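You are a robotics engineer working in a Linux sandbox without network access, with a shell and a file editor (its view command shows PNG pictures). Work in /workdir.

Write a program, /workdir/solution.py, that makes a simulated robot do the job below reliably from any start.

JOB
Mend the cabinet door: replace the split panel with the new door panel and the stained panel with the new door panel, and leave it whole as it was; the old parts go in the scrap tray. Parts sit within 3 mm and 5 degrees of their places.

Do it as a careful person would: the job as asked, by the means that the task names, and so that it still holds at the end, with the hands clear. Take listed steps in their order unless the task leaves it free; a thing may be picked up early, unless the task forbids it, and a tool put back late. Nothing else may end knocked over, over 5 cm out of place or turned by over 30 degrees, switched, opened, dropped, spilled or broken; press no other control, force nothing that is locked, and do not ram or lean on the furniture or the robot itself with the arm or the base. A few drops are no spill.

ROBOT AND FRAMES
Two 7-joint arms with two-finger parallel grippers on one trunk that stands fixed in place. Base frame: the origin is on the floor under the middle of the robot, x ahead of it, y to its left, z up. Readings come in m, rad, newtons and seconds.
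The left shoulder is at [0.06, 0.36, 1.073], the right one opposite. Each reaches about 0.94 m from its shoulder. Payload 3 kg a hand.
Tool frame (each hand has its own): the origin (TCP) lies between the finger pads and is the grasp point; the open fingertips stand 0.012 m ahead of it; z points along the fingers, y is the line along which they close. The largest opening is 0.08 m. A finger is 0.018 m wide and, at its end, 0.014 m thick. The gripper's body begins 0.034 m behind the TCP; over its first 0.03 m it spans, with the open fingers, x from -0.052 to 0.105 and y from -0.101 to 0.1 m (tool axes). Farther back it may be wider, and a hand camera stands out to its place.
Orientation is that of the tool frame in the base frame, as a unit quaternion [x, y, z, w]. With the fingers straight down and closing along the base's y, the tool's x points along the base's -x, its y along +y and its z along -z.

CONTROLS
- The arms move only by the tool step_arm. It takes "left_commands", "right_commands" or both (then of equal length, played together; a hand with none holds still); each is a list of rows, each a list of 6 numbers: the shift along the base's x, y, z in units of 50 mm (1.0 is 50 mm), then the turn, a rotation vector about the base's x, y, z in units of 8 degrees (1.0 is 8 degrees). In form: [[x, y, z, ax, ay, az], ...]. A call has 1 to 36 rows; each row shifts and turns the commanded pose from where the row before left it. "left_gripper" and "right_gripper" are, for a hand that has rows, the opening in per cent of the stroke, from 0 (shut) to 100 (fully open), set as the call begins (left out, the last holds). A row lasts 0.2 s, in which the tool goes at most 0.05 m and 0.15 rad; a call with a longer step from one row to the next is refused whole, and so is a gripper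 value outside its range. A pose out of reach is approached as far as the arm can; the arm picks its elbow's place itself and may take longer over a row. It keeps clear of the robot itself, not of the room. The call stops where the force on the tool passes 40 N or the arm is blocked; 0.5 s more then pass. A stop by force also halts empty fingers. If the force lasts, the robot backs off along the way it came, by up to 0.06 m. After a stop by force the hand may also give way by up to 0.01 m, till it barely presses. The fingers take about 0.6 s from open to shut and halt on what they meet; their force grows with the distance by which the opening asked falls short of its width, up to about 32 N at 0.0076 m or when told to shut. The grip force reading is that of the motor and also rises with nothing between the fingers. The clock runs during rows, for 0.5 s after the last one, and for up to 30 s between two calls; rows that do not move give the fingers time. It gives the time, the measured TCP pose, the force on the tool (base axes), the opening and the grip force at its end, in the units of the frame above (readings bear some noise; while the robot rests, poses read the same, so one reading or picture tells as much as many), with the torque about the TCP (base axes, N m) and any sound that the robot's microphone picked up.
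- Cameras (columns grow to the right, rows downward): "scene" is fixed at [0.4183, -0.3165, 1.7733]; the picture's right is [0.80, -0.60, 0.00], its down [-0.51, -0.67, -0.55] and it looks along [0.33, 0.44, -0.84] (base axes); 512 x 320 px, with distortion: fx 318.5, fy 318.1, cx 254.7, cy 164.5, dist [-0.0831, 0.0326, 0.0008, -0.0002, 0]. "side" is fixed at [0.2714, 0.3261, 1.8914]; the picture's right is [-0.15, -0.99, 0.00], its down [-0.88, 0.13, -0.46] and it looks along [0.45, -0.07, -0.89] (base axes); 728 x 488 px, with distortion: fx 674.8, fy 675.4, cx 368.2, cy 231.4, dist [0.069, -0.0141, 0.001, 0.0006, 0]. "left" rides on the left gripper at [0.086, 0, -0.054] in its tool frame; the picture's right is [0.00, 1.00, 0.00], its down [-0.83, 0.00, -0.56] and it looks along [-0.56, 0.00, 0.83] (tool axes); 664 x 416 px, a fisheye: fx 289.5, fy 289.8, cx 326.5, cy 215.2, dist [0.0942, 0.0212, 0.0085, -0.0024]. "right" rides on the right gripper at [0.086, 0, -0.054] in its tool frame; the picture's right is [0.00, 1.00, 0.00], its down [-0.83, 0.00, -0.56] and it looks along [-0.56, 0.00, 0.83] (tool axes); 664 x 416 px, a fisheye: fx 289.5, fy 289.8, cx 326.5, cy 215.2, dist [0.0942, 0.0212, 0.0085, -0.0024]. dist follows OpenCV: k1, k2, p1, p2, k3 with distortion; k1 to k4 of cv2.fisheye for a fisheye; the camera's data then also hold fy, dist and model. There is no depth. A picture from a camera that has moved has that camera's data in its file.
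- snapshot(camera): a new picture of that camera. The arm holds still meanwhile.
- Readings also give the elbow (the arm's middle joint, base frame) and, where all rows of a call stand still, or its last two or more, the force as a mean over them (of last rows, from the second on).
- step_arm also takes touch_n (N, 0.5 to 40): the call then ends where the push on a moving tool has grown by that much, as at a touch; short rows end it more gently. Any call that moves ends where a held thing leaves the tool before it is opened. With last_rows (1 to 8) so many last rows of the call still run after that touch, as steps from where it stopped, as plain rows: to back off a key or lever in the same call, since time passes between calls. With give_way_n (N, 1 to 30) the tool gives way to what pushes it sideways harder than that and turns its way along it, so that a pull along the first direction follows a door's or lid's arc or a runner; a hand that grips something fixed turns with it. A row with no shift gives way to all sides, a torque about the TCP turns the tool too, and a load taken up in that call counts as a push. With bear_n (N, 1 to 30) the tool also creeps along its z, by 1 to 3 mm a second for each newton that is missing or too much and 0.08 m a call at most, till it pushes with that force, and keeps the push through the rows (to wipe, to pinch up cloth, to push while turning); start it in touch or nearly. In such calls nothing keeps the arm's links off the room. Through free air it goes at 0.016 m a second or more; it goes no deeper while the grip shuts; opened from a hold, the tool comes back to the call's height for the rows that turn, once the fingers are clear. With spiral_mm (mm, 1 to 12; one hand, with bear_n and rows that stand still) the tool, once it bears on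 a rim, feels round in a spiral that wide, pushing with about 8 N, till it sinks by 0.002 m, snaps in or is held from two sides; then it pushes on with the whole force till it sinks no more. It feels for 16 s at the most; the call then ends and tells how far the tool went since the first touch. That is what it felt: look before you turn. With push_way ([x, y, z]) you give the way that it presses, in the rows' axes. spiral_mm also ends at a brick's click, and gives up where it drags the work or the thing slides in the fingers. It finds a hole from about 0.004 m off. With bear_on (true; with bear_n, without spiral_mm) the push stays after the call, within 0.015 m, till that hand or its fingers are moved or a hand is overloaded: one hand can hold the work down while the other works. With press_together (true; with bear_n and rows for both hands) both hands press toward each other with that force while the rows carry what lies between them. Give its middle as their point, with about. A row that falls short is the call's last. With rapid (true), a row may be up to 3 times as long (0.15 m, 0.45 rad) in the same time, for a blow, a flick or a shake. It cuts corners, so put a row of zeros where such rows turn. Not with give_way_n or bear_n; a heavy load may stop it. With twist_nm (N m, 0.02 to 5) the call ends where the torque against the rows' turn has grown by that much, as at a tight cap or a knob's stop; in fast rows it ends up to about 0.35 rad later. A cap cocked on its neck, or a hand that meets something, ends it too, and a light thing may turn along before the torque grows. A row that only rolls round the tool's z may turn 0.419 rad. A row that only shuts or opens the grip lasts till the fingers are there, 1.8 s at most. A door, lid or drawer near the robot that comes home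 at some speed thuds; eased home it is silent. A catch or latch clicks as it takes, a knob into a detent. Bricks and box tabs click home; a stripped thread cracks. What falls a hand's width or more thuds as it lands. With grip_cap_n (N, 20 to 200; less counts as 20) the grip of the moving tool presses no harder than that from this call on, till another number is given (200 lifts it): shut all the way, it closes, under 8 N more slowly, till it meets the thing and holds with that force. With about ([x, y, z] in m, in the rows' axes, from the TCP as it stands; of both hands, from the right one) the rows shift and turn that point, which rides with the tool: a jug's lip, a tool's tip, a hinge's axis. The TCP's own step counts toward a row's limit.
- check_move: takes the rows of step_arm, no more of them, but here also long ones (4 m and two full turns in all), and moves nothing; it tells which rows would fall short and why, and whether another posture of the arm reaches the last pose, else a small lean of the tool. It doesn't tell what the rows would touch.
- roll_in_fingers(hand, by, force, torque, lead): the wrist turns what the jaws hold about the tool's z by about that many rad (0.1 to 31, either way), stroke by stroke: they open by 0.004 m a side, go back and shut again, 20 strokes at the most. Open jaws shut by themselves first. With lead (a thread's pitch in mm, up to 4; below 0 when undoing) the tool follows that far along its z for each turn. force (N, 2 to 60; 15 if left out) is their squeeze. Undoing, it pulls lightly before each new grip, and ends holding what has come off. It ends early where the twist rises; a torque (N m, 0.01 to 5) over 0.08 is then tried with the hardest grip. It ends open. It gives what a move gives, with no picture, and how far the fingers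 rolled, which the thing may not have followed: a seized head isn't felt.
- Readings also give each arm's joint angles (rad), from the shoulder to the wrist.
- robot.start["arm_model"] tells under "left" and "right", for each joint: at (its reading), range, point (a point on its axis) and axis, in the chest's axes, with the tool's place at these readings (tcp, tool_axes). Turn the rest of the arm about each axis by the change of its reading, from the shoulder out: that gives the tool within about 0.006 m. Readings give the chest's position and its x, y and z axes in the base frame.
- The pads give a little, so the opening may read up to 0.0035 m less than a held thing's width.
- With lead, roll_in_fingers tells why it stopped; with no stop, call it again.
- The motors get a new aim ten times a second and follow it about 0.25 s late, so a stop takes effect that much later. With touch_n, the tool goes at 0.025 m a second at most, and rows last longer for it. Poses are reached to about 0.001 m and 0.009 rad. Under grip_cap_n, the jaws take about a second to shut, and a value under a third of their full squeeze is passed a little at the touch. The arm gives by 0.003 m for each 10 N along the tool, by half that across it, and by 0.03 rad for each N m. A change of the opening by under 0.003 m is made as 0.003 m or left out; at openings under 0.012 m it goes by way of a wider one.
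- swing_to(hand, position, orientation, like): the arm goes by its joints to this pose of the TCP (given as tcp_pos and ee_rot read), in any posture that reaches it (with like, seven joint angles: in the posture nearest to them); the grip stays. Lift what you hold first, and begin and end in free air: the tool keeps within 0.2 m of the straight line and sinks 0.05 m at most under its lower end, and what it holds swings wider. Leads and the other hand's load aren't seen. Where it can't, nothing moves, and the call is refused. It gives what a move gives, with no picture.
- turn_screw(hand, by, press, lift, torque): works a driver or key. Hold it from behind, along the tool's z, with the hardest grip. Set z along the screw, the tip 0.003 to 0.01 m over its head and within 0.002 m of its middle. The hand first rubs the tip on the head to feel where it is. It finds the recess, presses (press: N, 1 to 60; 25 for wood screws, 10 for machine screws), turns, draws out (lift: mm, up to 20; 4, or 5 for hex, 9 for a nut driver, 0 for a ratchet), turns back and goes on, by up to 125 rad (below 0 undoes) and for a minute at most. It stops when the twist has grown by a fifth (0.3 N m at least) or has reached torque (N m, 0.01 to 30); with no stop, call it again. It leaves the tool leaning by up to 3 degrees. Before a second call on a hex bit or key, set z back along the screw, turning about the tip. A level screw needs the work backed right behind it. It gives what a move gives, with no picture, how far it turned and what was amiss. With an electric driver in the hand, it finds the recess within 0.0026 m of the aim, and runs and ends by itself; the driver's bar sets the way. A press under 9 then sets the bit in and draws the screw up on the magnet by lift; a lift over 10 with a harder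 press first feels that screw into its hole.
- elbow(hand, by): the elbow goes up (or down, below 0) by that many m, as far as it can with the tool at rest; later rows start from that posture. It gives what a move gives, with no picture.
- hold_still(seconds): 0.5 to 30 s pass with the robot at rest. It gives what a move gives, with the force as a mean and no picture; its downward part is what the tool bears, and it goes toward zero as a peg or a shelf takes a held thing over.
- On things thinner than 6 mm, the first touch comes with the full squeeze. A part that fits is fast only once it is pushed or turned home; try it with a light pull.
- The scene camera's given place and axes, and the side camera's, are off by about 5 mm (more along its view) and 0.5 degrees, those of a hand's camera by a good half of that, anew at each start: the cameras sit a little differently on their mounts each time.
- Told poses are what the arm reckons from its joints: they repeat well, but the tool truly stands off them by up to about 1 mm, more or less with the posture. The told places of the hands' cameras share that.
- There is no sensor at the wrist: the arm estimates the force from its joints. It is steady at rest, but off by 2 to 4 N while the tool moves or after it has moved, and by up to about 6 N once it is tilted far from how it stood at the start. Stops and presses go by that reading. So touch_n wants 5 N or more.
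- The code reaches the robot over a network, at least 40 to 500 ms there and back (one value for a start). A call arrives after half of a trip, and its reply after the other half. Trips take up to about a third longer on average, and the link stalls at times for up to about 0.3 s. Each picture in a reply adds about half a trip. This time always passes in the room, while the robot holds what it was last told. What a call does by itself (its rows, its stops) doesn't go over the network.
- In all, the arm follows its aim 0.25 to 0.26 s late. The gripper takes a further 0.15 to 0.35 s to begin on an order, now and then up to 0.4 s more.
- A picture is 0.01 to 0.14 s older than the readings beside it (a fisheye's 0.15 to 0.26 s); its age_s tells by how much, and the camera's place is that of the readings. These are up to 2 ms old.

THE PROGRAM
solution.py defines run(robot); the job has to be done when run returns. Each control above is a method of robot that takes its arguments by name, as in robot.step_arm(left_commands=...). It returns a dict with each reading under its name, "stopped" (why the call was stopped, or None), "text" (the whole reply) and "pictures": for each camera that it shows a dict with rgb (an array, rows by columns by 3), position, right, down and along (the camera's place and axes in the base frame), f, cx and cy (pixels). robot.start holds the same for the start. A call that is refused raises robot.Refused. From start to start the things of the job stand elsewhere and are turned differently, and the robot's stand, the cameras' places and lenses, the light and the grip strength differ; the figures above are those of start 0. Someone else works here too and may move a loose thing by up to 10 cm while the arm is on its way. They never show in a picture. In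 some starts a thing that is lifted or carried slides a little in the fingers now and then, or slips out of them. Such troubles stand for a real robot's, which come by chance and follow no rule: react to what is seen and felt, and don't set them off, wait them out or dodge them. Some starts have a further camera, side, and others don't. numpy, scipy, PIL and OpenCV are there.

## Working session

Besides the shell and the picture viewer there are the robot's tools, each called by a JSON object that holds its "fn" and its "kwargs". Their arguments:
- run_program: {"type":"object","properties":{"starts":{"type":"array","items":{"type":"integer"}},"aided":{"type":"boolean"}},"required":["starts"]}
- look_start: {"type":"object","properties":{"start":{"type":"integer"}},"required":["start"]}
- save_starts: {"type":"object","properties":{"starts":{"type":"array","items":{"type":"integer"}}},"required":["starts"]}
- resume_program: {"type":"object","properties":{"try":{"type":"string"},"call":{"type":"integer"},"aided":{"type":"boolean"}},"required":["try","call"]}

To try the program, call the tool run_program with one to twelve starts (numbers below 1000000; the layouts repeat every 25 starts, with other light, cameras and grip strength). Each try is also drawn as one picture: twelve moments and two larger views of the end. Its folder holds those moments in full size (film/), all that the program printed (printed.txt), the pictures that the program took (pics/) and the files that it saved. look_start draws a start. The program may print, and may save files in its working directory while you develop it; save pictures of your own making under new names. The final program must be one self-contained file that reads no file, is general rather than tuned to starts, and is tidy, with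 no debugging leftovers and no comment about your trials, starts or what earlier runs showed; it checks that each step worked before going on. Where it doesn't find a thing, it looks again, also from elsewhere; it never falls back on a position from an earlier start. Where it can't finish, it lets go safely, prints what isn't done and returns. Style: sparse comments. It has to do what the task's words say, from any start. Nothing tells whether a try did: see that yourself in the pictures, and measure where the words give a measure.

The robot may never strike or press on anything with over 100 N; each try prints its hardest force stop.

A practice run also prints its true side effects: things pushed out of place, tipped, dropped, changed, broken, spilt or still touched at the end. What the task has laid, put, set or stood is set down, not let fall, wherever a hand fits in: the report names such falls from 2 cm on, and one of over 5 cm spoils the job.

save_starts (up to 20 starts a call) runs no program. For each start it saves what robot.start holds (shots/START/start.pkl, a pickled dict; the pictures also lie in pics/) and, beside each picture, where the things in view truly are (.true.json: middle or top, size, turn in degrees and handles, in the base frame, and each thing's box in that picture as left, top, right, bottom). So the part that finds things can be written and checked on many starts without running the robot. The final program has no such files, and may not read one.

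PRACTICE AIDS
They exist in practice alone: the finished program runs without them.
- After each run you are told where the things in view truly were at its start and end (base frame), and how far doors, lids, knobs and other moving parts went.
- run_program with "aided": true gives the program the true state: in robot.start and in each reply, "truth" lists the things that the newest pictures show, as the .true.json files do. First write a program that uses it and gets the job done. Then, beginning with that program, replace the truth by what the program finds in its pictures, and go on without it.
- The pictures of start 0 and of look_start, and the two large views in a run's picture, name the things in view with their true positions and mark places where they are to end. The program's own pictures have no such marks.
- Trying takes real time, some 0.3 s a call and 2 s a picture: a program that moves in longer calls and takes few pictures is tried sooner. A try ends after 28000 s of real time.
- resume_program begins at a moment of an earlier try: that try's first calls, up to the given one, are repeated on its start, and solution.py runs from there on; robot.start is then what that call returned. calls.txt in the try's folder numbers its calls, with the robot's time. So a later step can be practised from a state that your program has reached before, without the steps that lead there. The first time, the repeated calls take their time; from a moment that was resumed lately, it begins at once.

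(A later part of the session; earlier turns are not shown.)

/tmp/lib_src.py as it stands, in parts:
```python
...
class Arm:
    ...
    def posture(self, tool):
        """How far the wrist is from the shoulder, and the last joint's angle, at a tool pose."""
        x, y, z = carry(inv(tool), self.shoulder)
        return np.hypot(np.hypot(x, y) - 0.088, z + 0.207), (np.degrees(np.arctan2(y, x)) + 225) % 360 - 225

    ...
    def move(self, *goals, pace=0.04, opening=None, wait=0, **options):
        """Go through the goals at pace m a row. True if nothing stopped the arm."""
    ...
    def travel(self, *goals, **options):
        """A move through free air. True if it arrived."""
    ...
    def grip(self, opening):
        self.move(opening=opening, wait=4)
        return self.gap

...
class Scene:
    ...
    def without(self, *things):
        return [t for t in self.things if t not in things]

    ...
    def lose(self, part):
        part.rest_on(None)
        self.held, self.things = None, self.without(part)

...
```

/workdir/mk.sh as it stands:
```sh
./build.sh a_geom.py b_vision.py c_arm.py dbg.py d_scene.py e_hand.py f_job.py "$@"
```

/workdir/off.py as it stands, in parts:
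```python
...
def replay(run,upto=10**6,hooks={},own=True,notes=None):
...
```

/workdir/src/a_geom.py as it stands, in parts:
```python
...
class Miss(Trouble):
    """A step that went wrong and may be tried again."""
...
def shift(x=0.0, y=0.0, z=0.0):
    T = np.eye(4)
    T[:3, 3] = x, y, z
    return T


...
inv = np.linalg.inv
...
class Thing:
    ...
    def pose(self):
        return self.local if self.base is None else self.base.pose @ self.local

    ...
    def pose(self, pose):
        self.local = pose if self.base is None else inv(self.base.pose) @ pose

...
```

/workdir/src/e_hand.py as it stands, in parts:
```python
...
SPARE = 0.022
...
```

```bash
cd /workdir && cat src/e_hand.py src/f_job.py src/z_dev.py; cat brief.sh sumlog.sh build.sh
```

```text
# ---------------------------------------------------------------- handling

FINGERTIP = 0.0135
SPARE = 0.022
PEG_GRIP = shift(-0.0125, 0, 0.003) @ DOWN


def grips_from_top(top, width, depths, offsets, tilts):
    """Grips on the faces of an upright part, as (tool pose, width), the deepest and straightest first."""
    def cost(choice):
        depth, offset, tilt, yaw = choice
        return -250 * depth + 50 * abs(offset) + abs(tilt - 0.1) / 15 + yaw / 400

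    return [(turn("z", yaw) @ shift(0, offset, top - depth) @ turn("x", tilt) @ ALONG, width)
            for depth, offset, tilt, yaw in sorted(product(depths, offsets, tilts, (0, 180)), key=cost)]


def peg_grip(yaw, tilt):
    """A grip on a lying peg. A slanting one squares the peg up as the fingers shut."""
    slant, tip = abs(np.sin(np.radians(yaw))), np.radians(tilt)
    x, width = (-0.0125, 0.0148) if slant < 0.1 else (-0.009, 0.023) if slant < 0.9 else (0.0005, 0.04)
    return shift(x, 0, FINGERTIP * np.cos(tip) + 0.009 * abs(np.sin(tip)) - PEG_REST) @ turn("z", yaw) @ turn("y", tilt) @ DOWN, width


PEG_GRIPS = [peg_grip(yaw, tilt) for tilt in (0, -30, 30, -45, 45) for yaw in (0, 180, 90, -90, 30, -30, 150, -150, 50, -50, 130, -130)]
RAIL_GRIPS = grips_from_top(0.0205, 0.021, (0.025, 0.018, 0.012), (0, 0.03, -0.03), (0, 20, -20))
PANEL_GRIPS = grips_from_top(PANEL_HALF[2], 0.012, (0.027, 0.023, 0.018, 0.012), (0, 0.012, -0.012, 0.019, -0.019), (0, 12, 20, -12))


class Handler(Scene):
    """Picking parts up and putting them down."""

    def suits(self, tool, gap, ignore=(), stretch=0.705):
        return all(self.arm.reaches(T, stretch) and self.room_at(T, gap, ignore) > 0.0015
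                   for T in (tool, tool @ shift(z=-0.02), tool @ shift(z=-0.05)))

    def choose(self, part, seat=None):
        """The best grip that is clear and within reach where the part lies, and at its seat if one is given."""
        if part.solids is PEG:
            grips = [(PEG_GRIP, 0.0145)] if part.base is self.frame else PEG_GRIPS
        else:
            grips = RAIL_GRIPS if part.solids is RAIL else PANEL_GRIPS
            twins = turns((0, 180), "x", (0, 180) if part.solids is PANEL else (0,))
            part.pose = max((part.pose @ twin for twin in twins), key=lambda T: 4 * T[2, 2] - 2 * T[0, 2] + T[0, 0] + T[2, 0])
        for stretch, (grip, width) in product((0.69, 0.705), grips):
            if self.suits(part.pose @ grip, width + SPARE, [part], stretch) and (
                    seat is None or any(self.suits(self.door @ seat @ T @ grip, width + SPARE, [part]) for T in turns((0, 180)))):
                return grip, width
        raise Trouble("a part lies where the fingers cannot take it")

    def grasp(self, part, seat=None):
        def hover():
            grip, width = self.choose(part, seat)
            return part.pose @ grip @ shift(z=-0.065), width + SPARE

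        arm = self.arm
        self.find(part)
        view = self.approach(part.base or part, hover)
        if part.base is self.stand and share(fit([(view, part)], {part: (0.7, 5, 0.5, 0, 0.7, 0.7)}, self.things)) < 0.35:
            self.lose(part)
            raise Miss("a new panel is not in the stand")
        if part.base is self.frame and part.solids is PEG:
            self.standing_out(part, view)
        grip, width = self.choose(part, seat)
        tool = part.pose @ grip
        note('grip', mm(grip @ inv(ALONG)), width)
        arm.travel(tool @ shift(z=-0.04), pace=0.01, opening=width + SPARE)
        if arm.move(tool, pace=0.004, touch_n=9) and abs(arm.grip(0) - width) < 0.003:
            part.base, part.local, self.held, self.held_gap = arm, inv(grip), part, arm.gap
            return
        arm.grip(width + SPARE)
        arm.travel(tool @ shift(z=-0.065), pace=0.01)
        if part.base is self.frame and arm.gap < 0.003:
            self.lose(part)
        raise Miss("the fingers missed the part")

    def pick(self, part, seat=None):
        """Have a part in the hand, clear of everything."""
        if self.held is not part:
            self.grasp(part, seat)
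            if not self.shove(raised(part.pose, self.clear_height(part, part.pose)), pace=0.006):
                raise Miss("a part caught as it was lifted")

    def shove(self, *goals, **options):
        """Move the held part through some poses. True if nothing stopped it."""
        done = self.arm.move(*[goal @ inv(self.held.local) for goal in goals], **options)
        self.check_grip()
        return done

    def bring(self, goal):
        local = self.held.local
        self.go(goal @ inv(local))
        if self.held.local is not local:
            self.go(goal @ inv(self.held.local))

    def let_go(self, base=None):
        self.held.rest_on(base)
        self.held = None
        self.arm.grip(self.arm.gap + SPARE)
        self.arm.travel(self.arm.aim @ shift(z=-0.06), pace=0.01)

    def resting_places(self, part):
        if part.solids is PANEL:
            return [self.stand.pose @ seat @ T for T in turns((0, 180)) for seat in STAND_SEATS]
        if part.solids is RAIL:
            return [self.bench @ shift(-0.123, y, 0.021) @ T for T in turns((0, 180)) for y in (0, -0.03, 0.03, -0.06, 0.06, -0.09, 0.09)]
        side = SIDES[self.pegs.index(part)]
        return [self.bench @ shift(x, side * y, PEG_REST) for x in (-0.08, -0.122) for y in (0.12, 0.08, 0.16, 0.05, 0.2)]

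    def set_down(self):
        """Put the held part on the first of its resting places that is free."""
        part, arm = self.held, self.arm

        def tool_at(place):
            tool = place @ inv(part.local)
            return raised(tool, max(0, self.bench[2, 3] + FINGERTIP - tool[2, 3]))

        for place in self.resting_places(part):
            if self.room_for(part, place) < (0.0005 if part.solids is PANEL else 0.004) or not self.suits(tool_at(place), arm.gap + SPARE):
                continue
            above = raised(place, self.clear_height(part, place))
            self.bring(above)
            if part.solids is not PANEL:
                self.gauge([self.look()])
            tool = tool_at(place)
            if arm.move(above @ inv(part.local), raised(tool, 0.01), pace=0.005, touch_n=8):
                arm.move(tool, pace=0.002, touch_n=7)
            self.check_grip()
            if arm.pose[2, 3] > tool[2, 3] + 0.004:
                self.shove(above, pace=0.005)
                continue
            self.let_go()
            part.pose = place
            score = self.match(part, [self.look()])
            note('match set', round(score, 2), mm(inv(place) @ part.pose))
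            if score < 0.5:
                self.hunt(part)
            return
        raise Trouble("there is no free place to put a part down")

    def standing_out(self, peg, view):
        """How far a peg in the door stands out of its seat."""
        seat, found = PEG_SEATS[self.pegs.index(peg)], []
        for peg.pose in self.berths(peg):
            found.append((share(fit([(view, peg)], {peg: (3, 0, 0, 0, 0, 0)}, self.things)), peg.local))
        score, peg.local = max(found, key=lambda f: f[0])
        note('peg out', round(score, 2), mm(inv(seat) @ peg.local)[0])
        if score < 0.3:
            self.lose(peg)
            raise Miss("a peg is not in its hole")
        return seat[0, 3] - peg.local[0, 3]

    def stand_down(self):
        """Put down whatever is held, and take the hand away."""
        arm = self.arm
        with suppress(Trouble):
            if self.held:
                self.set_down()
        with suppress(Trouble):
            if self.held:
                arm.move(raised(arm.aim, self.bench[2, 3] - arm.aim[2, 3]), pace=0.004, touch_n=6)
                self.let_go()
            arm.travel(raised(arm.aim, max(0, 1.08 - arm.aim[2, 3])), pace=0.02)


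# ---------------------------------------------------------------- the job

LEAN = 30
SWAY = (0.0012, 0, 0), (0, 0.0012, 0)
MARKED = 0.03


class Job(Handler):
    def persist(self, step, *arguments):
        """Carry a step out, from wherever an earlier attempt left things."""
        for attempt in range(8):
            try:
                return step(*arguments, attempt)
            except Miss as miss:
                note('MISS', step.__name__, miss)
                last = miss
        raise Trouble(last)

    def aside(self, attempt):
        """A different small offset for each attempt at a narrow fit."""
        return 0.0012 * np.array([(0, 0), (0.5, -1), (-0.5, 1), (0, 0), (-1, -0.5), (1, 0.5), (0, -2), (0, 2)][attempt])

    def find_damage(self, attempt):
        """The seats of the split and the stained panel."""
        view = self.look_at_front((0, 0.04, -0.04)[attempt % 3])
        marks = [marking(view, panel) for panel in self.panels]
        note('marks', np.round(marks, 3), 'door', mm(self.door), 'mounts', mm(self.arm.mount.pose), mm(self.eye.mount.pose))
        sound, split, stained = np.argsort(marks)
        if not marks[sound] < MARKED < marks[split]:
            raise Miss("the damaged panels cannot be told from the sound one")
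        return split, stained

    # Opening the door

    def in_hole(self, peg):
        if peg is not self.held:
            self.find(peg)
            x, y, z = carry(inv(self.frame.pose @ PEG_SEATS[self.pegs.index(peg)]), peg.pose[:3, 3])
            peg.rest_on(self.frame if x > -0.02 and np.hypot(y, z) < 0.006 else None)
        return peg.base is self.frame

    def draw_peg(self, peg, attempt):
        if self.in_hole(peg):
            self.grasp(peg)
            if not self.shove(self.door @ PEG_SEATS[self.pegs.index(peg)] @ shift(-0.032), pace=0.003):
                self.let_go(self.frame)
                raise Miss("a peg does not come out")
        self.pick(peg)
        self.set_down()

    def lift_rail(self, attempt):
        self.find(self.rail)
        if self.held or self.rail.pose[2, 3] > self.bench[2, 3] + 0.07:
            self.pick(self.rail)
            self.set_down()

    def line_up(self, seat, attempt):
        """Bring the held part over its seat and measure it there. Gives its pose when seated, if the hand fits there."""
        part = self.held

        def fitting():
            return [T for T in turns((0, 180)) if self.suits(self.door @ seat @ T @ inv(part.local), self.arm.gap + SPARE)]

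        facing = (fitting() + [np.eye(4)])[0]
        self.bring(raised(self.door @ seat @ facing, self.clear_height(part, self.door @ seat, 0.028)))
        self.inspect(attempt)
        if not any(np.allclose(T, facing) for T in fitting()):
            self.set_down()
            raise Miss("the part had shifted in the fingers")
        return self.frame.pose @ seat @ facing

    def scrap_places(self):
        """Where a panel's foot can go in the tray, the best place first."""
        tray = self.tray.pose @ turn("z", 180 * (self.tray.pose[0, 0] < 0))
        taken = np.array([carry(inv(tray), p.pose[:3, 3])[1] for p in self.panels if p.base is self.tray])
        for y in sorted((0.047, 0, -0.047, 0.024, -0.024), key=lambda y: np.maximum(0, 0.09 - abs(y - taken)).sum()):
            for x in 0.066, 0.058:
                yield tray @ shift(x, y, TRAY_FLOOR + 0.012 * any(abs(y - taken) < 0.085))

    def lay_down_path(self, foot, low):
        """Tool poses: with the panel leaning on its foot, then as the open lower finger lets it sink."""
        local = self.held.local @ turn("z", 180 * (self.held.local[0, 1] < 0))
        path = [foot @ shift(z=0.002) @ turn("y", -LEAN) @ shift(z=PANEL_HALF[2]) @ inv(local)]
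        start = inv(foot) @ path[0]
        ledge = carry(start, [0, 0.04 * np.sign(-start[0, 1]), PAD_Z[0]])
        radius, first = np.hypot(ledge[0], ledge[2]), np.arctan2(-ledge[0], ledge[2])
        for angle in np.linspace(first, np.arccos(low / radius), 4)[1:]:
            path.append(foot @ shift(-radius * np.sin(angle) - ledge[0], 0, radius * np.cos(angle) - ledge[2]) @ start)
        pivot = foot @ shift(-radius * np.sin(angle), 0, radius * np.cos(angle))
        overhang = max(2 * PANEL_HALF[2] - radius, 0)
        return path + [pivot @ shift(-0.013 - overhang, 0, 0.002) @ turn("y", 7) @ inv(pivot) @ path[-1]]

    def scrap_plan(self):
        for low, foot in product((0.029, 0.033, 0.04, 0.05), list(self.scrap_places())):
            path = self.lay_down_path(foot, low)
            if (all(self.arm.reaches(T) for T in path + [raised(path[0], 0.08)])
                    and all(self.room_at(T, 0.08, ignore=self.panels) > 0.002 for T in path)):
                note('locate scrap', low, mm(inv(self.tray.pose) @ foot))
                return foot, path
        raise Trouble("the scrap tray is out of reach")

    def in_tray(self, panel):
        self.find(panel)
        inside = panel is not self.held and (abs(carry(inv(self.tray.pose), panel.pose[:3, 3])) < (0.06, 0.08, 0.04)).all()
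        if inside:
            panel.rest_on(self.tray)
        return inside

    def scrap(self, index, attempt):
        arm, panel, seat = self.arm, self.panels[index], PANEL_SEATS[index]
        if self.in_tray(panel):
            return
        self.pick(panel)
        self.bring(raised(self.door @ seat, self.clear_height(panel, self.door @ seat)))
        self.inspect(attempt)
        self.approach(self.tray, lambda: [raised(self.scrap_plan()[1][0], 0.08)])
        foot, path = self.scrap_plan()
        if arm.move(raised(path[0], 0.012), pace=0.01, touch_n=8):
            arm.move(path[0], pace=0.002, touch_n=6)
        self.check_grip()
        note('feed tray', round(1000 * (arm.pose[2, 3] - path[0][2, 3]), 1))
        if arm.pose[2, 3] > path[0][2, 3] + 0.03:
            arm.travel(raised(path[0], 0.08), pace=0.01)
            raise Miss("the panel does not come down in the tray")
        panel.rest_on(None)
        self.held = None
        for opening in 0.03, 0.055, 0.08:
            arm.move(opening=opening, wait=1)
        arm.move(*path[1:], pace=0.004, touch_n=10, wait=2)
        arm.travel(raised(arm.aim, 0.09), pace=0.02)
        panel.pose = foot @ shift(-PANEL_HALF[2], 0, PANEL_HALF[0]) @ turn("y", -90)
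        score = self.match(panel, [self.look()], (8, 8, 3, 3, 3, 6))
        note('match tray', round(score, 2), mm(inv(foot) @ panel.pose)[:3])
        if score < 0.45:
            self.lose(panel)
        if not self.in_tray(panel):
            raise Miss("an old panel is not in the tray")

    # Closing it

    def settle(self, seat, goal, height, slack):
        """Let go of the held part if it is down in its seat; otherwise take it out again."""
        part = self.held
        short = part.pose[2, 3] - goal[2, 3]
        note('feed short', round(short * 1000, 1))
        if short > slack:
            self.shove(raised(part.pose, height - short), pace=0.005)
            raise Miss("the part caught on its way in")
        self.let_go(self.frame)
        part.local = seat

    def seated(self, part, seat, view):
        """Whether a view of the door's front shows a part down in its seat."""
        found = []
        for height in 0, 0.007, 0.016:
            part.local = raised(seat, height)
            found.append((share(fit([(view, part)], {part: (0, 0.5, 4, 2, 0, 0)}, self.things)), part.local))
        score, part.local = max(found, key=lambda f: f[0])
        distance, angle = apart(seat, part.local)
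        note('seated', round(score, 2), mm(inv(seat) @ part.local))
        if score < 0.35:
            self.lose(part)
        return score >= 0.35 and distance < 0.0035 and angle < 3

    def fit_panel(self, panel, index, attempt):
        seat = PANEL_SEATS[index]
        self.pick(panel, seat)
        goal, side = self.line_up(seat, attempt), np.sign(seat[1, 3])
        # The panel's foot passes the stile's top, the muntins' tops and the end of the stile's slot.
        entries = [(0.149, 0.141, 0), (0.113, 0.106, 0.0003), (0.106, 0.098, -0.0008)] if side else [(0.113, 0.104, 0)]
        aim, path = shift(*self.aside(attempt)) @ goal, []
        for top, bottom, y in entries:
            path += [shift(0, side * y, top) @ aim] + wiggle(shift(0, side * y, top) @ aim, shift(0, side * y, bottom) @ aim, *SWAY)
        self.arm.travel(raised(path[0], 0.005) @ inv(panel.local), pace=0.01)
        self.shove(*path, raised(aim, -0.0015), pace=0.003, touch_n=9)
        self.settle(seat, goal, entries[0][0] + 0.005, 0.0045)
        if not self.seated(panel, seat, self.look_at_front(seat[1, 3])):
            raise Miss("a new panel is not down in its seat")
        panel.local = seat

    def fit_rail(self, attempt):
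        rail = self.rail
        self.pick(rail, RAIL_SEAT)
        goal = self.line_up(RAIL_SEAT, attempt)
        aim = shift(self.aside(attempt)[0]) @ self.frame.pose @ RAIL_SEAT
        facing = inv(self.frame.pose @ RAIL_SEAT) @ goal

        def pose(y, height, tilt):
            return aim @ shift(0, y, height) @ turn("x", tilt) @ facing

        # One end goes in first and is drawn against its stile, which lines the other end up.
        self.arm.travel(pose(0.003, 0.059, 3) @ inv(rail.local), pace=0.01)
        if self.shove(*wiggle(pose(0.003, 0.055, 3), pose(0.003, 0.046, 3), *SWAY), pose(0.003, 0.042, 3), pace=0.002, touch_n=9):
            self.shove(pose(-0.0018, 0.042, 3), pace=0.0006, touch_n=6)
            y = carry(inv(aim), rail.pose[:3, 3])[1] - 0.0005
            note('rail y', round(y * 1000, 1))
            self.shove(*wiggle(pose(y, 0.042, 3), pose(y, 0.035, 0), SWAY[0], (0, 0, 0)), pose(y + 0.0005, -0.0015, 0), pace=0.002, touch_n=12)
        self.gauge([self.look()])
        self.settle(RAIL_SEAT, goal, 0.06, 0.002)
        if not self.seated(rail, RAIL_SEAT, self.look_at_front()):
            raise Miss("the rail is not down in its seat")
        rail.local = RAIL_SEAT

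    def start_peg(self, peg):
        """Take a peg from the bench and push it into its hole as far as the grip will."""
        arm, seat = self.arm, PEG_SEATS[self.pegs.index(peg)]
        self.pick(peg)
        if apart(peg.local, inv(PEG_GRIP))[1] > 20:
            self.set_down()
            raise Miss("a peg had to be taken anew")
        self.bring(self.door @ seat @ shift(-0.036))
        self.gauge([self.look()])
        hole = self.frame.pose @ seat

        def depth():
            return carry(inv(hole), peg.pose[:3, 3])[0]

        def along(distance):
            return shift(*distance * hole[:3, 0]) @ peg.pose

        arm.travel(hole @ shift(-0.025) @ inv(peg.local), pace=0.006)
        self.shove(*wiggle(hole @ shift(-0.022), hole @ shift(-0.011), SWAY[1], (0, 0, 0.0012)), hole @ shift(-0.008), pace=0.002, touch_n=9)
        for _ in range(2):
            if depth() < -0.0105:
                arm.move(wait=2, bear_n=9, spiral_mm=3, push_way=hole[:3, 0].tolist())
        self.check_grip()
        note('peg depth', round(depth() * 1000, 1))
        if depth() < -0.0115:
            self.shove(along(-0.032 - depth()), pace=0.004)
            raise Miss("a peg does not enter its hole")
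        self.shove(along(0.003 - depth()), pace=0.0015, touch_n=12)
        note('snap', arm.heard("snap"))
        self.shove(along(-0.0015), pace=0.003)
        self.let_go(self.frame)

    def fit_peg(self, peg, attempt):
        arm, seat = self.arm, PEG_SEATS[self.pegs.index(peg)]
        if not self.in_hole(peg):
            self.start_peg(peg)
        above = raised(self.door @ seat @ PEG_GRIP, 0.055)
        self.go(above, 0.036)
        # The side of the shut fingers presses it home.
        home, back = self.frame.pose @ seat @ shift(-0.029, 0, 0.003), self.standing_out(peg, self.look()) + 0.008
        self.go(home @ shift(-back, 0, 0.03) @ DOWN, 0)
        if arm.move(home @ shift(-back) @ DOWN, pace=0.004, touch_n=8):
            arm.move(home @ shift(0.009) @ DOWN, pace=0.0015, touch_n=28)
            note('snap', arm.heard("snap"))
        arm.travel(home @ shift(-back, 0, 0.01) @ DOWN, pace=0.005)
        self.go(above, 0.036)
        if self.standing_out(peg, self.look()) > 0.0015:
            raise Miss("a peg does not go home")

    def check_door(self, attempt):
        view = self.look_at_front((0, 0.04, -0.04)[attempt % 3], 0.14)
        marks = [marking(view, Thing(PANEL, self.frame.pose @ seat)) for seat in PANEL_SEATS]
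        note('marks', np.round(marks, 3))
        if max(marks) > MARKED:
            raise Miss("a panel in the door does not look sound")

    def steps(self):
        """The job's steps, as (what it is, method, arguments)."""
        split, stained = self.persist(self.find_damage)
        first, second = sorted(self.spares, key=lambda p: p.pose[0, 3])
        return [("draw the first peg", self.draw_peg, self.pegs[0]),
                ("draw the second peg", self.draw_peg, self.pegs[1]),
                ("lift the rail off", self.lift_rail),
                ("scrap the split panel", self.scrap, split),
                ("fit the first new panel", self.fit_panel, first, split),
                ("scrap the stained panel", self.scrap, stained),
                ("fit the second new panel", self.fit_panel, second, stained),
                ("put the rail back", self.fit_rail),
                ("put the first peg back", self.fit_peg, self.pegs[0]),
                ("put the second peg back", self.fit_peg, self.pegs[1]),
                ("check the door", self.check_door)]

    def mend(self):
        steps = [("find the parts and mend the door",)]
        try:
            self.persist(self.survey)
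            steps = self.steps()
            while steps:
                self.persist(*steps[0][1:])
                steps.pop(0)
        except Trouble as trouble:
            self.stand_down()
            print(f"Stopped because {trouble}. Not done: {', '.join(step[0] for step in steps)}.")


def run(robot):
    Job(robot).mend()


# ---- development only: on a drop, take pictures and stop
class _Done(Exception): pass
_cg = Scene.check_grip
def _dev_cg(self):
    part = self.held
    try: _cg(self)
    except Miss:
        note('DROP', part.solids[0].colour, mm(part.pose))
        self.arm.travel(shift(*self.arm.aim[:2, 3], 1.07) @ self.arm.aim @ shift() if 0 else raised(self.arm.aim, 1.07 - self.arm.aim[2, 3]), opening=0.08)
        self.arm.look()
        y = part.pose[1, 3]
        for x, dy, yaw in (0.6, 0, 0), (0.72, -0.1, -90), (0.72, 0.1, 60):
            self.arm.travel(shift(x, y + dy, 1.05) @ turn("z", yaw) @ DOWN); self.arm.look()
        raise Trouble("dropped")
Scene.check_grip = _dev_cg
#!/bin/bash
# one line per run: misses, peg results, printed
for r in "$@"; do echo "== $r $(cat runs/$r/printed.txt | head -3 | tr '\n' ' ')"; awk '/^#/{n=$1; if($0~/passed its limit|held thing/) print "  ",n,"FORCE/LOST",$3; next} /^(MISS|DROP)/{print "  ",n,$0} /^snap/{s=s substr($2,1,1)} /^peg out/{s=s " " $3 "/" $4 " "} /^feed/{f=f " " $3} /^gauge/{g=g " " $2} /^locate (brown|red)/{print "  ",n,"search",$2} END{print "   pegs",s,"| short",f,"| gauge",g}' runs/$r/log.txt | cut -c1-200; done
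#!/bin/bash
# compact summary of run logs
for r in "$@"; do echo "== $r"; awk '/^#/{n=$1; if ($0~/stopped|heard|fell|lost|left the/ && $0!~/heard: (pop|snap) *$/) {sub(/stopped in row [0-9]+ \((left|right) hand\): the force on the tool changed.*/,"TOUCH"); sub(/<persist:[0-9]+/,""); print}; next} /^(eye|locate|spare|peg in door)/{next} {print n, $0}' runs/$r/log.txt | cut -c1-170 | sed 's/  */ /g'; cat runs/$r/printed.txt | head -5; done
#!/bin/bash
# build.sh part... : concatenate src parts into solution.py
cd /workdir/src; cat "$@" > ../solution.py; python3 -m py_compile ../solution.py
```

```bash
cd /workdir && python3 - <<'E'
import re
s=open('src/e_hand.py').read()
old='''        if arm.move(tool, pace=0.004, touch_n=9) and abs(arm.grip(0) - width) < 0.003:
            part.base, part.local, self.held, self.held_gap = arm, inv(grip), part, arm.gap
            return
        arm.grip(width + SPARE)
        arm.travel(tool @ shift(z=-0.065), pace=0.01)
        if part.base is self.frame and arm.gap < 0.003:
            self.lose(part)
        raise Miss("the fingers missed the part")
'''
new='''        if arm.move(tool, pace=0.004, touch_n=9):
            if abs(arm.grip(0) - width) < 0.003:
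                part.base, part.local, self.held, self.held_gap = arm, inv(grip), part, arm.gap
                return
            if arm.gap < 0.003:
                self.lose(part)
        arm.grip(width + SPARE)
        arm.travel(tool @ shift(z=-0.065), pace=0.01)
        raise Miss("the fingers missed the part")
'''
assert old in s
open('src/e_hand.py','w').write(s.replace(old,new))
E
./mk.sh && echo ok && mkdir -p bak/v3 && cp src/*.py bak/v3/
```

```text
ok
```

{"fn": "run_program", "kwargs": {"starts": [22,23,24], "aided": true}}

```text
start 22: the program ran to its end; ended at 491 s after 216 calls; force stops 0; side effects: none; picture: runs/020_start22/film.png
truly, at the start (base frame, m): door rail middle [0.71, 0.29, 0.911], turned -90.0 degrees; door panel middle [0.794, 0.544, 0.802], turned -111.0 degrees; door panel middle [0.85, 0.523, 0.802], turned -111.0 degrees; door panel middle [0.71, 0.189, 0.841], turned -90.0 degrees; walnut peg middle [0.7, 0.449, 0.911], turned -90.0 degrees; walnut peg middle [0.7, 0.131, 0.911], turned -90.0 degrees; split panel middle [0.71, 0.391, 0.841], turned -90.0 degrees; stained panel middle [0.71, 0.29, 0.841], turned -90.0 degrees; scrap tray inside top [0.799, -0.072, 0.746], turned -92.0 degrees; panelled door frame middle [0.71, 0.29, 0.842], turned -90.0 degrees
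truly, at the end (base frame, m): door rail middle [0.71, 0.29, 0.911], turned -90.0 degrees; door panel middle [0.71, 0.391, 0.841], turned 90.0 degrees; door panel middle [0.71, 0.29, 0.841], turned -90.0 degrees; door panel middle [0.71, 0.189, 0.841], turned -90.0 degrees; walnut peg middle [0.7, 0.449, 0.911], turned -90.0 degrees; walnut peg middle [0.7, 0.131, 0.911], turned -90.0 degrees; split panel middle [0.821, -0.026, 0.752], turned 84.0 degrees; stained panel middle [0.828, -0.052, 0.764], turned -92.0 degrees; scrap tray inside top [0.799, -0.072, 0.746], turned -92.0 degrees; panelled door frame middle [0.71, 0.29, 0.842], turned -90.0 degrees; panel stand middle [0.823, 0.533, 0.764], turned -111.0 degrees

start 23: the program ran to its end; ended at 38 s after 20 calls; force stops 0; side effects: none; picture: runs/020_start23/film.png
truly, at the start (base frame, m): door rail middle [0.71, 0.24, 0.911], turned -90.0 degrees; door panel middle [0.722, 0.499, 0.802], turned -79.0 degrees; door panel middle [0.781, 0.51, 0.802], turned -79.0 degrees; door panel middle [0.71, 0.139, 0.841], turned -90.0 degrees; walnut peg middle [0.7, 0.399, 0.911], turned -90.0 degrees; walnut peg middle [0.7, 0.081, 0.911], turned -90.0 degrees; split panel middle [0.71, 0.341, 0.841], turned -90.0 degrees; stained panel middle [0.71, 0.24, 0.841], turned -90.0 degrees; scrap tray inside top [0.684, -0.081, 0.746], turned -96.0 degrees; scrap tray middle [0.684, -0.081, 0.757], turned -96.0 degrees; panelled door frame middle [0.71, 0.24, 0.842], turned -90.0 degrees
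truly, at the end (base frame, m): door rail middle [0.71, 0.24, 0.911], turned -90.0 degrees; door panel middle [0.722, 0.499, 0.802], turned -79.0 degrees; door panel middle [0.781, 0.51, 0.802], turned -79.0 degrees; door panel middle [0.71, 0.139, 0.841], turned -90.0 degrees; walnut peg middle [0.7, 0.399, 0.911], turned -90.0 degrees; walnut peg middle [0.7, 0.081, 0.911], turned -90.0 degrees; split panel middle [0.71, 0.341, 0.841], turned -90.0 degrees; stained panel middle [0.71, 0.24, 0.841], turned -90.0 degrees; scrap tray inside top [0.684, -0.081, 0.746], turned -96.0 degrees; panelled door frame middle [0.71, 0.24, 0.842], turned -90.0 degrees; panel stand middle [0.751, 0.504, 0.764], turned -79.0 degrees
Stopped because a part lies where the fingers cannot take it. Not done: draw the first peg, draw the second peg, lift the rail off, scrap the split panel, fit the first new panel, scrap the stained panel, fit the second new panel, put the rail back, put the first peg back, put the second peg back, check the door.

start 24: the program ran to its end; ended at 443 s after 205 calls; force stops 0; side effects: none; picture: runs/020_start24/film.png
truly, at the start (base frame, m): door rail middle [0.71, 0.24, 0.911], turned -90.0 degrees; door panel middle [0.791, 0.522, 0.802], turned -111.0 degrees; door panel middle [0.848, 0.501, 0.802], turned -111.0 degrees; door panel middle [0.71, 0.139, 0.841], turned -90.0 degrees; walnut peg middle [0.7, 0.399, 0.911], turned -90.0 degrees; walnut peg middle [0.7, 0.081, 0.911], turned -90.0 degrees; split panel middle [0.71, 0.341, 0.841], turned -90.0 degrees; stained panel middle [0.71, 0.24, 0.841], turned -90.0 degrees; scrap tray inside top [0.681, -0.128, 0.746], turned -90.0 degrees; panelled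 door frame middle [0.71, 0.24, 0.842], turned -90.0 degrees; scrap tray middle [0.681, -0.128, 0.757], turned -90.0 degrees
truly, at the end (base frame, m): door rail middle [0.709, 0.239, 0.911], turned -90.0 degrees; door panel middle [0.709, 0.34, 0.841], turned 90.0 degrees; door panel middle [0.709, 0.239, 0.841], turned -90.0 degrees; door panel middle [0.71, 0.138, 0.841], turned -90.0 degrees; walnut peg middle [0.7, 0.398, 0.911], turned -90.0 degrees; walnut peg middle [0.7, 0.08, 0.911], turned -90.0 degrees; split panel middle [0.698, -0.078, 0.752], turned 86.0 degrees; stained panel middle [0.71, -0.158, 0.754], turned -90.0 degrees; scrap tray inside top [0.681, -0.128, 0.746], turned -90.0 degrees; panelled door frame middle [0.71, 0.239, 0.842], turned -90.0 degrees; panel stand middle [0.82, 0.511, 0.764], turned -111.0 degrees
```

```bash
cd /workdir && for r in 020_start22 020_start23 020_start24; do echo == $r; grep -v '^#' runs/$r/log.txt | cut -c1-200; done
```

```text
== 020_start22
calib 0.91
locate tan 2 [(0.9, [822.0, 533.0, 739.0, 0.0, 0.0, -21.0]), (0.9, [822.0, 533.0, 739.0, 0.0, 0.0, 159.0]), (0.28, [823.0, 533.0, 739.0, 0.0, 0.0, 69.0])]
locate tray 3 [(0.62, [800.0, -71.0, 740.0, 0.0, 0.0, -2.0]), (0.61, [800.0, -71.0, 740.0, 0.0, 0.0, -2.0]), (0.26, [818.0, -86.0, 740.0, -0.0, -0.0, -92.0])]
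marks [0.082 0.39  0.   ] door [711.1 289.9 841.2   0.    0.   -0.1] mounts [4.6 0.  2.6 0.2 0.5 0.3] [ 0.9 -1.   6.  -0.6  0.6 -0.1]
match red 1 0.3 0.0
peg out 0.76 -0.0
grip [-12.5   0.    3.    0.    0.   90. ] 0.0145
gauge 0.72 6 [ 2.4  0.4 -1.5 -0.  -2.7  0.2]
match set 0.81 [-2.6  2.9 -0.1  0.   0.  -0.1]
match red 1 1.3 0.1
peg out 0.83 -0.0
grip [-12.5   0.    3.    0.    0.   90. ] 0.0145
gauge 0.72 6 [ 1.6  0.4 -2.5 -0.  -2.   0.1]
match set 0.83 [-1.4 -2.8 -0.   0.   0.  -0.7]
match red 1 0.4 0.0
grip [ 0.   0.  -4.5  0.   0.   0. ] 0.021
gauge 0.76 1 [ 0.5 -0.5  0.4 -0.1  0.3 -0.2]
match set 0.92 [ 0.6  1.9 -0.   0.   0.   0.1]
match red 1 1.5 0.1
grip [ -0.  -19.   27.5   0.    0.  180. ] 0.012
gauge 0.72 16 [-0.4 -0.8  1.2 -0.1  0.  -0.4]
locate scrap 0.033 [58. 47.  6.  0.  0.  0.]
match tray 0.94 1.1 0.5
locate scrap 0.033 [58. 47.  6.  0.  0. -0.]
feed tray 0.2
match tray 0.32 [-48.7  -0.7   5.1]
locate pale 3 [(0.91, [825.0, -26.0, 751.0, -122.0, 8.0, 127.0]), (0.9, [825.0, -26.0, 751.0, 4.0, 92.0, -5.0]), (0.9, [825.0, -26.0, 751.0, 4.0, 92.0, -5.0])]
match tan 0.66 0.8 0.1
grip [ 0.  19.  27.5  0.   0.   0. ] 0.012
gauge 0.73 9 [ 0.3  1.2  2.3 -0.2  0.1 -0.3]
feed short 1.6
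seated 0.8 [ 0.  -0.  -0.6 -0.1  0.  -0. ]
match red 1 1.0 0.0
grip [ 0.   0.  27.5  0.   0.   0. ] 0.012
gauge 0.83 1 [ 0.3 -1.   1.7 -0.4  0.  -0.4]
locate scrap 0.029 [58. 24. 18.  0.  0. -0.]
match tray 0.95 0.4 0.0
locate scrap 0.029 [58. 24. 18.  0.  0.  0.]
feed tray 0.5
match tray 0.34 [-61.8   1.8   4.6]
locate pale 3 [(0.85, [832.0, -53.0, 762.0, -122.0, -9.0, 120.0]), (0.85, [832.0, -53.0, 762.0, 10.0, 89.0, 7.0]), (0.85, [832.0, -53.0, 762.0, 10.0, 89.0, 7.0])]
match tan 0.7 0.7 0.0
grip [ 0.   0.  36.5 20.   0.   0. ] 0.012
gauge 0.82 1 [ 0.   0.2  1.9  0.3  0.4 -0. ]
feed short 1.3
seated 0.82 [ 0.   0.  -0.4 -0.1 -0.  -0. ]
match red 0.9 0.1 0.1
grip [ 0.   0.  -4.5  0.   0.   0. ] 0.021
gauge 0.87 1 [ 0.3 -0.3  1.5 -0.3  0.1 -0.3]
rail y -1.4
gauge 0.78 1 [ 0.3  0.4 -0.9  0.3  0.1  0.2]
feed short 0.2
seated 0.92 [ 0.   0.  -0.1 -0.1  0.   0. ]
match brown 0.79 0.3 0.3
grip [-12.5   0.    6.1   0.    0.   90. ] 0.0148
gauge 0.59 6 [ 0.5  0.4 -0.7  0.  -1.   0.2]
peg depth -8.4
snap False
peg out 0.74 -1.4
snap True
peg out 0.81 0.1
match brown 0.81 0.4 0.1
grip [-12.5   0.    6.1   0.    0.   90. ] 0.0148
gauge 0.66 6 [-0.   0.3 -0.3  0.  -0.4  0.2]
peg depth -8.6
snap False
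peg out 0.79 -1.4
snap True
peg out 0.78 0.0
marks [0. 0. 0.]
== 020_start23
calib 0.92
locate tan 2 [(0.87, [752.0, 504.0, 738.0, 0.0, 0.0, 10.0]), (0.86, [752.0, 504.0, 738.0, 0.0, 0.0, 10.0]), (0.86, [752.0, 504.0, 738.0, 0.0, 0.0, 10.0])]
locate tray 3 [(0.91, [682.0, -82.0, 738.0, 0.0, 0.0, -6.0]), (0.48, [698.0, -102.0, 738.0, -0.0, -0.0, -96.0]), (0.41, [688.0, -26.0, 738.0, 0.0, 0.0, -6.0])]
marks [0.079 0.391 0.   ] door [710.7 238.7 840.2   0.    0.   -0.4] mounts [-0.3 -2.9  1.9 -0.1 -0.3  0.4] [ 1.8  1.6 -1.1  0.1  0.   0.2]
match red 1 1.2 0.1
peg out 0.78 0.3
== 020_start24
calib 0.92
locate tan 2 [(0.84, [819.0, 511.0, 739.0, 0.0, 0.0, -21.0]), (0.84, [819.0, 511.0, 739.0, 0.0, 0.0, 159.0]), (0.3, [819.0, 511.0, 739.0, 0.0, 0.0, 69.0])]
locate tray 3 [(0.65, [679.0, -127.0, 740.0, 0.0, 0.0, 0.0]), (0.64, [679.0, -127.0, 740.0, 0.0, 0.0, 0.0]), (0.26, [679.0, -44.0, 739.0, 0.0, 0.0, 0.0])]
marks [0.082 0.39  0.   ] door [709.8 240.1 840.8   0.    0.   -0.1] mounts [ 1.1 -0.2 -2.2 -0.2 -0.1 -0.2] [-0.6 -0.8  6.6 -1.1  0.6  0.1]
match red 1 0.8 0.0
peg out 0.79 0.1
grip [-12.5   0.    3.    0.    0.   90. ] 0.0145
gauge 0.8 1 [-0.4  0.4  0.1  0.  -0.8  0.1]
match set 0.84 [-0.2 -2.8 -0.1  0.   0.   0.2]
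match red 1 0.7 0.1
peg out 0.83 -0.1
grip [-12.5   0.    3.    0.    0.   90. ] 0.0145
gauge 0.76 5 [ 2.   0.4 -0.2 -0.  -1.3  0.1]
match set 0.84 [-1.3 -3.1 -0.1  0.   0.   0.3]
match red 1 0.1 0.0
grip [ 0.   0.  -4.5  0.   0.   0. ] 0.021
gauge 0.79 1 [ 0.3 -0.2  1.1  0.2  0.2 -0.1]
match set 0.92 [-0.1 -1.1  0.1  0.   0.   0.2]
match red 1 1.2 0.0
grip [ -0.  -19.   27.5   0.    0.  180. ] 0.012
gauge 0.81 1 [-0.1 -0.1  1.2 -0.2  0.2 -0.2]
locate scrap 0.033 [58. 47.  6.  0.  0.  0.]
match tray 0.94 1.4 0.0
locate scrap 0.033 [58. 47.  6.  0.  0. -0.]
feed tray 0.8
match tray 0.87 [-37.6  -1.4   2.3]
match tan 0.72 0.8 0.3
grip [ 0.  19.  27.5  0.   0.   0. ] 0.012
gauge 0.86 1 [ 0.   1.4  2.2 -0.2 -0.2 -0.2]
feed short 2.1
seated 0.81 [ 0.   0.  -0.6  0.3  0.  -0. ]
match red 1 0.7 0.0
grip [ 0.   0.  27.5  0.   0.   0. ] 0.012
gauge 0.83 1 [ 0.  -0.3  0.8  0.  -0.3 -0.2]
locate scrap 0.029 [ 66. -24.  18.   0.   0.  -0.]
match tray 0.92 0.2 0.0
locate scrap 0.029 [ 66. -24.  18.   0.   0.   0.]
feed tray -0.4
match tray 0.53 [-44.7   3.8   8.3]
match tan 0.82 0.3 0.2
grip [  0.  -12.   31.5  12.    0.    0. ] 0.012
gauge 0.83 1 [ 0.1 -0.5  2.6  0.5 -0.2 -0.3]
feed short 2.2
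seated 0.72 [-0.  -0.1 -0.8 -0.1  0.  -0. ]
match red 0.91 0.5 0.0
grip [ 0.   0.  -4.5  0.   0.   0. ] 0.021
gauge 0.86 1 [ 0.3  1.4  0.2 -0.2  0.1 -0.1]
rail y -1.2
gauge 0.82 1 [ 0.1  0.1 -0.4  0.3  0.1  0.1]
feed short 0.3
seated 0.91 [ 0.   0.   0.   0.1  0.  -0. ]
match brown 0.86 0.5 0.2
grip [-12.5   0.    6.1   0.    0.   90. ] 0.0148
gauge 0.75 3 [ 0.   0.1  0.5 -0.  -0.   0. ]
peg depth -8.2
snap True
peg out 0.83 0.2
snap False
peg out 0.83 0.6
match brown 0.81 0.4 0.1
grip [-12.5   0.    6.1   0.    0.   90. ] 0.0148
gauge 0.67 6 [ 1.2  0.2 -0.1 -0.  -1.3 -0. ]
peg depth -9.0
snap False
peg out 0.76 -1.8
snap True
peg out 0.78 0.6
marks [0. 0. 0.]
```

```bash
cd /workdir && cat off.py exp.py; ls ex
```

```text
"offline helpers: load the src parts, rebuild Views from logs, overlay"
import pickle, numpy as np, cv2, os
import tools
from tools import save, grid
def lib(*parts):
    g={}
    src=''.join(open('/workdir/src/'+p).read() for p in parts)
    open('/tmp/lib_src.py','w').write(src)
    exec(compile(src,'/tmp/lib_src.py','exec'),g); return g
def log(run):
    out=[]
    with open(f'/workdir/runs/{run}/log.pkl','rb') as f:
        while True:
            try: out.append(pickle.load(f))
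            except EOFError: return out
class Fake:
    def __init__(s,start): s.start=start
def views(G,run,L=None,use_mounts=False):
    L=L or log(run); cell=G['Cell'](Fake(L[0])); V=[]
    for i,e in enumerate(L):
        if e['control']=='snapshot':
            cell.reply=e; arm=getattr(cell,e['args']['camera']); other=cell.right if arm is cell.left else cell.left; cell.left.update(); cell.right.update(); v=G["View"](e["pictures"][arm.name],arm.mount,arm.gap,G["hand_things"](other.pose,other.gap)); v.n=i+1; v.arm=arm.name; v.tcp=arm.pose; v.gap=arm.gap; v.where=e['where']; v.truth=e.get('truth')
            if use_mounts: v.mount=G['Thing']([],e['mounts'][arm.name=='right'])
            V.append(v)
    return cell,V
def true_scene(G,s):
    T=tools.truth(s%25); sh,turn=G['shift'],G['turn']; Th=G['Thing']
    g=lambda n:[t for t in T if t['name']==n]
    D=sh(0.71,g('door rail')[0]['centre'][1],0.842)
    return D,T
def overlay(G,v,things,scene=(),z=2,crop=None,flip=True,gam=0.8,borders=0):
    im=np.ascontiguousarray((255*np.clip(v.picture['rgb']/255.,0,1)**gam).astype(np.uint8))
    x0,y0,x1,y1=crop or (0,0,im.shape[1],im.shape[0])
    x0,y0=max(int(x0),0),max(int(y0),0); x1,y1=int(x1),int(y1)
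    im=np.pad(im,((0,600),(0,600),(0,0)))[y0:y1,x0:x1]
    im=cv2.resize(im,None,fx=z,fy=z,interpolation=cv2.INTER_CUBIC)
    cols=[(255,255,0),(0,255,255),(255,0,255),(0,0,255),(255,128,0),(0,255,0)]
    for k,t in enumerate(things):
        p,n=v.outline(t,list(scene))
        if not len(p): continue
        at=v.project(G['carry'](t.pose,p))
        for q in at: cv2.circle(im,tuple(int(round(c*16)) for c in ((q-[x0,y0]+.5)*z-.5)),16,cols[k%6],-1,cv2.LINE_AA,4)
        if borders:
            o,f=v.borders(at,n,t.solids[0].colour,borders)
            for q in (at+o[:,None]*n)[f]: cv2.circle(im,tuple(int(round(c*16)) for c in ((q-[x0,y0]+.5)*z-.5)),12,(255,0,0),-1,cv2.LINE_AA,4)
    return np.ascontiguousarray(im[::-1,::-1]) if flip else im
def truth_things(G,s):
    T=tools.truth(s%25); sh,turn,Th=G['shift'],G['turn'],G['Thing']
    g=lambda n:[t for t in T if t['name']==n]
    D=sh(0.71,g('door rail')[0]['centre'][1],0.842)
    new=[t for t in g('door panel') if t['centre'][2]<0.82]
    c=np.mean([t['centre'] for t in new],0)
    S=sh(c[0],c[1],0.74)@turn('z',new[0]['yaw']+90)
    t=g('scrap tray inside')[0]; Y=sh(t['top'][0],t['top'][1],0.74)@turn('z',t['yaw']+90)
    W=dict(frame=Th(G['FRAME'],D),jig=Th(G['JIG'],D),rail=Th(G['RAIL'],D@G['RAIL_SEAT']),stand=Th(G['STAND'],S),tray=Th(G['TRAY'],Y))
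    for i,p in enumerate(G['PANEL_SEATS']): W['p%d'%i]=Th(G['PANEL'],D@p)
    for i,p in enumerate(G['PEG_SEATS']): W['g%d'%i]=Th(G['PEG'],D@p)
    for i,p in enumerate(G['STAND_SEATS']): W['n%d'%i]=Th(G['PANEL'],S@p)
    return W
def zoom(G,v,P,things,scene=(),r=66,size=450,borders=0):
    c=np.clip(v.project(np.asarray(P,float)).round(),r,[664-r,416-r])
    im=overlay(G,v,things,scene,z=size/(2*r),crop=(c[0]-r,c[1]-r,c[0]+r,c[1]+r),borders=borders)[:size,:size]
    return np.pad(im,((0,size-im.shape[0]),(0,size-im.shape[1]),(0,0)))
ALL=('a_geom.py','b_vision.py','c_arm.py','dbg.py','d_scene.py','e_hand.py','f_job.py')
def job(s,G=None):
    G=G or lib(*ALL); G['note']=lambda *a: None
    J=G['Job'](Fake(tools.start(s%25))); W=truth_things(G,s)
    J.door=J.frame.pose=W['frame'].pose; J.tray.pose=W['tray'].pose; J.stand.pose=W['stand'].pose
    J.things+=[J.tray,J.stand]+J.spares
    return G,J
class Stop(Exception): pass
class Replay:
    "feeds the logged replies back, whatever is asked; stops at call `upto` or when the kind of call differs"
    class Refused(Exception): pass
    def __init__(s,run,upto=10**6):
        s.L=log(run); s.n=0; s.upto=upto; s.start=tools.start(int(run.split('start')[1])%25)
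    def _next(s,c):
        if s.n>=min(len(s.L),s.upto): raise Stop(s.n)
        if s.L[s.n]['control']!=c:
            if c=='step_arm': return s.L[s.n-1]
            s.n+=1; return s._next(c)
        s.n+=1; return s.L[s.n-1]
    def step_arm(s,**a): return s._next('step_arm')
    def snapshot(s,**a): return s._next('snapshot')
def replay(run,upto=10**6,hooks={},own=True,notes=None):
    "own: use the run's own solution.py. hooks: {method: f(G,J,R,orig,*args)}"
    if own:
        G={}; src=open(f'/workdir/runs/{run}/solution.py').read(); exec(compile(src,f'/workdir/runs/{run}/solution.py','exec'),G)
    else: G=lib(*ALL)
    if '_call' in G: G['Cell'].call=G['_call']
    R=Replay(run,upto); G['note']=(lambda *a: print('#%d'%R.n,*a)) if notes else (lambda *a: None)
    J=G['Job'](R)
    for k,f in hooks.items():
        setattr(J,k,(lambda f,o: lambda *a,**kw: f(G,J,R,o,*a,**kw))(f,getattr(J,k)))
    try: J.mend()
    except (Stop,G['Trouble']) as e: print('replay ended',repr(e))
    return G,J,R
def state(run,call):
    "the program's belief right after the given call (just before the next one), as a literal"
    G,J,R=replay(run,upto=call)
    A=[J.frame,J.rail,*J.pegs,*J.panels,J.tray,J.stand,*J.spares]
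    ix=lambda b: None if b is None else 'arm' if b is J.arm else [i for i,t in enumerate(A) if t is b][0]
    return dict(things=[(t.local.tolist(),ix(t.base)) for t in A],door=J.door.tolist(),held=ix(J.held),
                mounts=[a.mount.pose.tolist() for a in (J.arm,J.eye)])
"exp.py RUN CALL file : solution.py = the library + the belief at that call + the experiment's body(job)"
import sys,subprocess; from off import *
run,call,f=sys.argv[1],int(sys.argv[2]),sys.argv[3]
S=state(run,call); subprocess.run('./mk.sh',shell=True)
open('solution.py','a').write('\nSTATE = %r\n'%S+'''
def run(robot):
    J = Job(robot)
    A=[J.frame,J.rail,*J.pegs,*J.panels,J.tray,J.stand,*J.spares]
    get=lambda i: None if i is None else J.arm if i=='arm' else A[i]
    for t,(l,b) in zip(A,STATE['things']): t.local,t.base=np.array(l),get(b)
    J.door=np.array(STATE['door']); J.held=get(STATE['held']); J.things+=[J.tray,J.stand]+J.spares
    for a,m in zip((J.arm,J.eye),STATE['mounts']): a.mount.pose=np.array(m)
    body(J)
'''+open(f).read())
flat1.py
peg1.py
peg2.py
```

```bash
cd /workdir && cat > /tmp/u1.py <<'E'
import sys; sys.path.insert(0,'/workdir')
from off import *
G,J,R=replay('020_start23',upto=19)
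p=J.pegs[0]; tool=p.pose@G['PEG_GRIP']
print(G['mm'](p.local), G['mm'](J.frame.pose))
for T in (tool, tool@G['shift'](z=-.02), tool@G['shift'](z=-.05)):
    print(J.arm.posture(T), [(t.solids[0].colour, round(G['room'](G['hand_things'](T,.0365),[t])*1000,2)) for t in J.without(p)])
E
python3 /tmp/u1.py
```

```text
replay ended Stop(19)
[-10.2 159.   69.   -0.   -0.    0. ] [710.  238.8 840.3   0.    0.1  -0.4]
(np.float64(0.5438201371119361), np.float64(-3.883393200978503)) [('red', np.float64(2.73)), ('jig', 50.0), ('red', np.float64(1.4)), ('brown', 50.0), ('pale', np.float64(10.23)), ('pale', 50.0), ('pale', 50.0), ('tan', 50.0), ('pale', np.float64(46.9)), ('pale', 50.0), ('tray', 50.0)]
(np.float64(0.5459103918412355), np.float64(-3.883393200978503)) [('red', np.float64(2.73)), ('jig', 50.0), ('red', np.float64(2.73)), ('brown', 50.0), ('pale', np.float64(27.6)), ('pale', 50.0), ('pale', 50.0), ('tan', 50.0), ('pale', 50.0), ('pale', 50.0), ('tray', 50.0)]
(np.float64(0.5503952012036086), np.float64(-3.883393200978503)) [('red', np.float64(22.3)), ('jig', 50.0), ('red', np.float64(22.1)), ('brown', 50.0), ('pale', 50.0), ('pale', 50.0), ('pale', 50.0), ('tan', 50.0), ('pale', 50.0), ('pale', 50.0), ('tray', 50.0)]
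```

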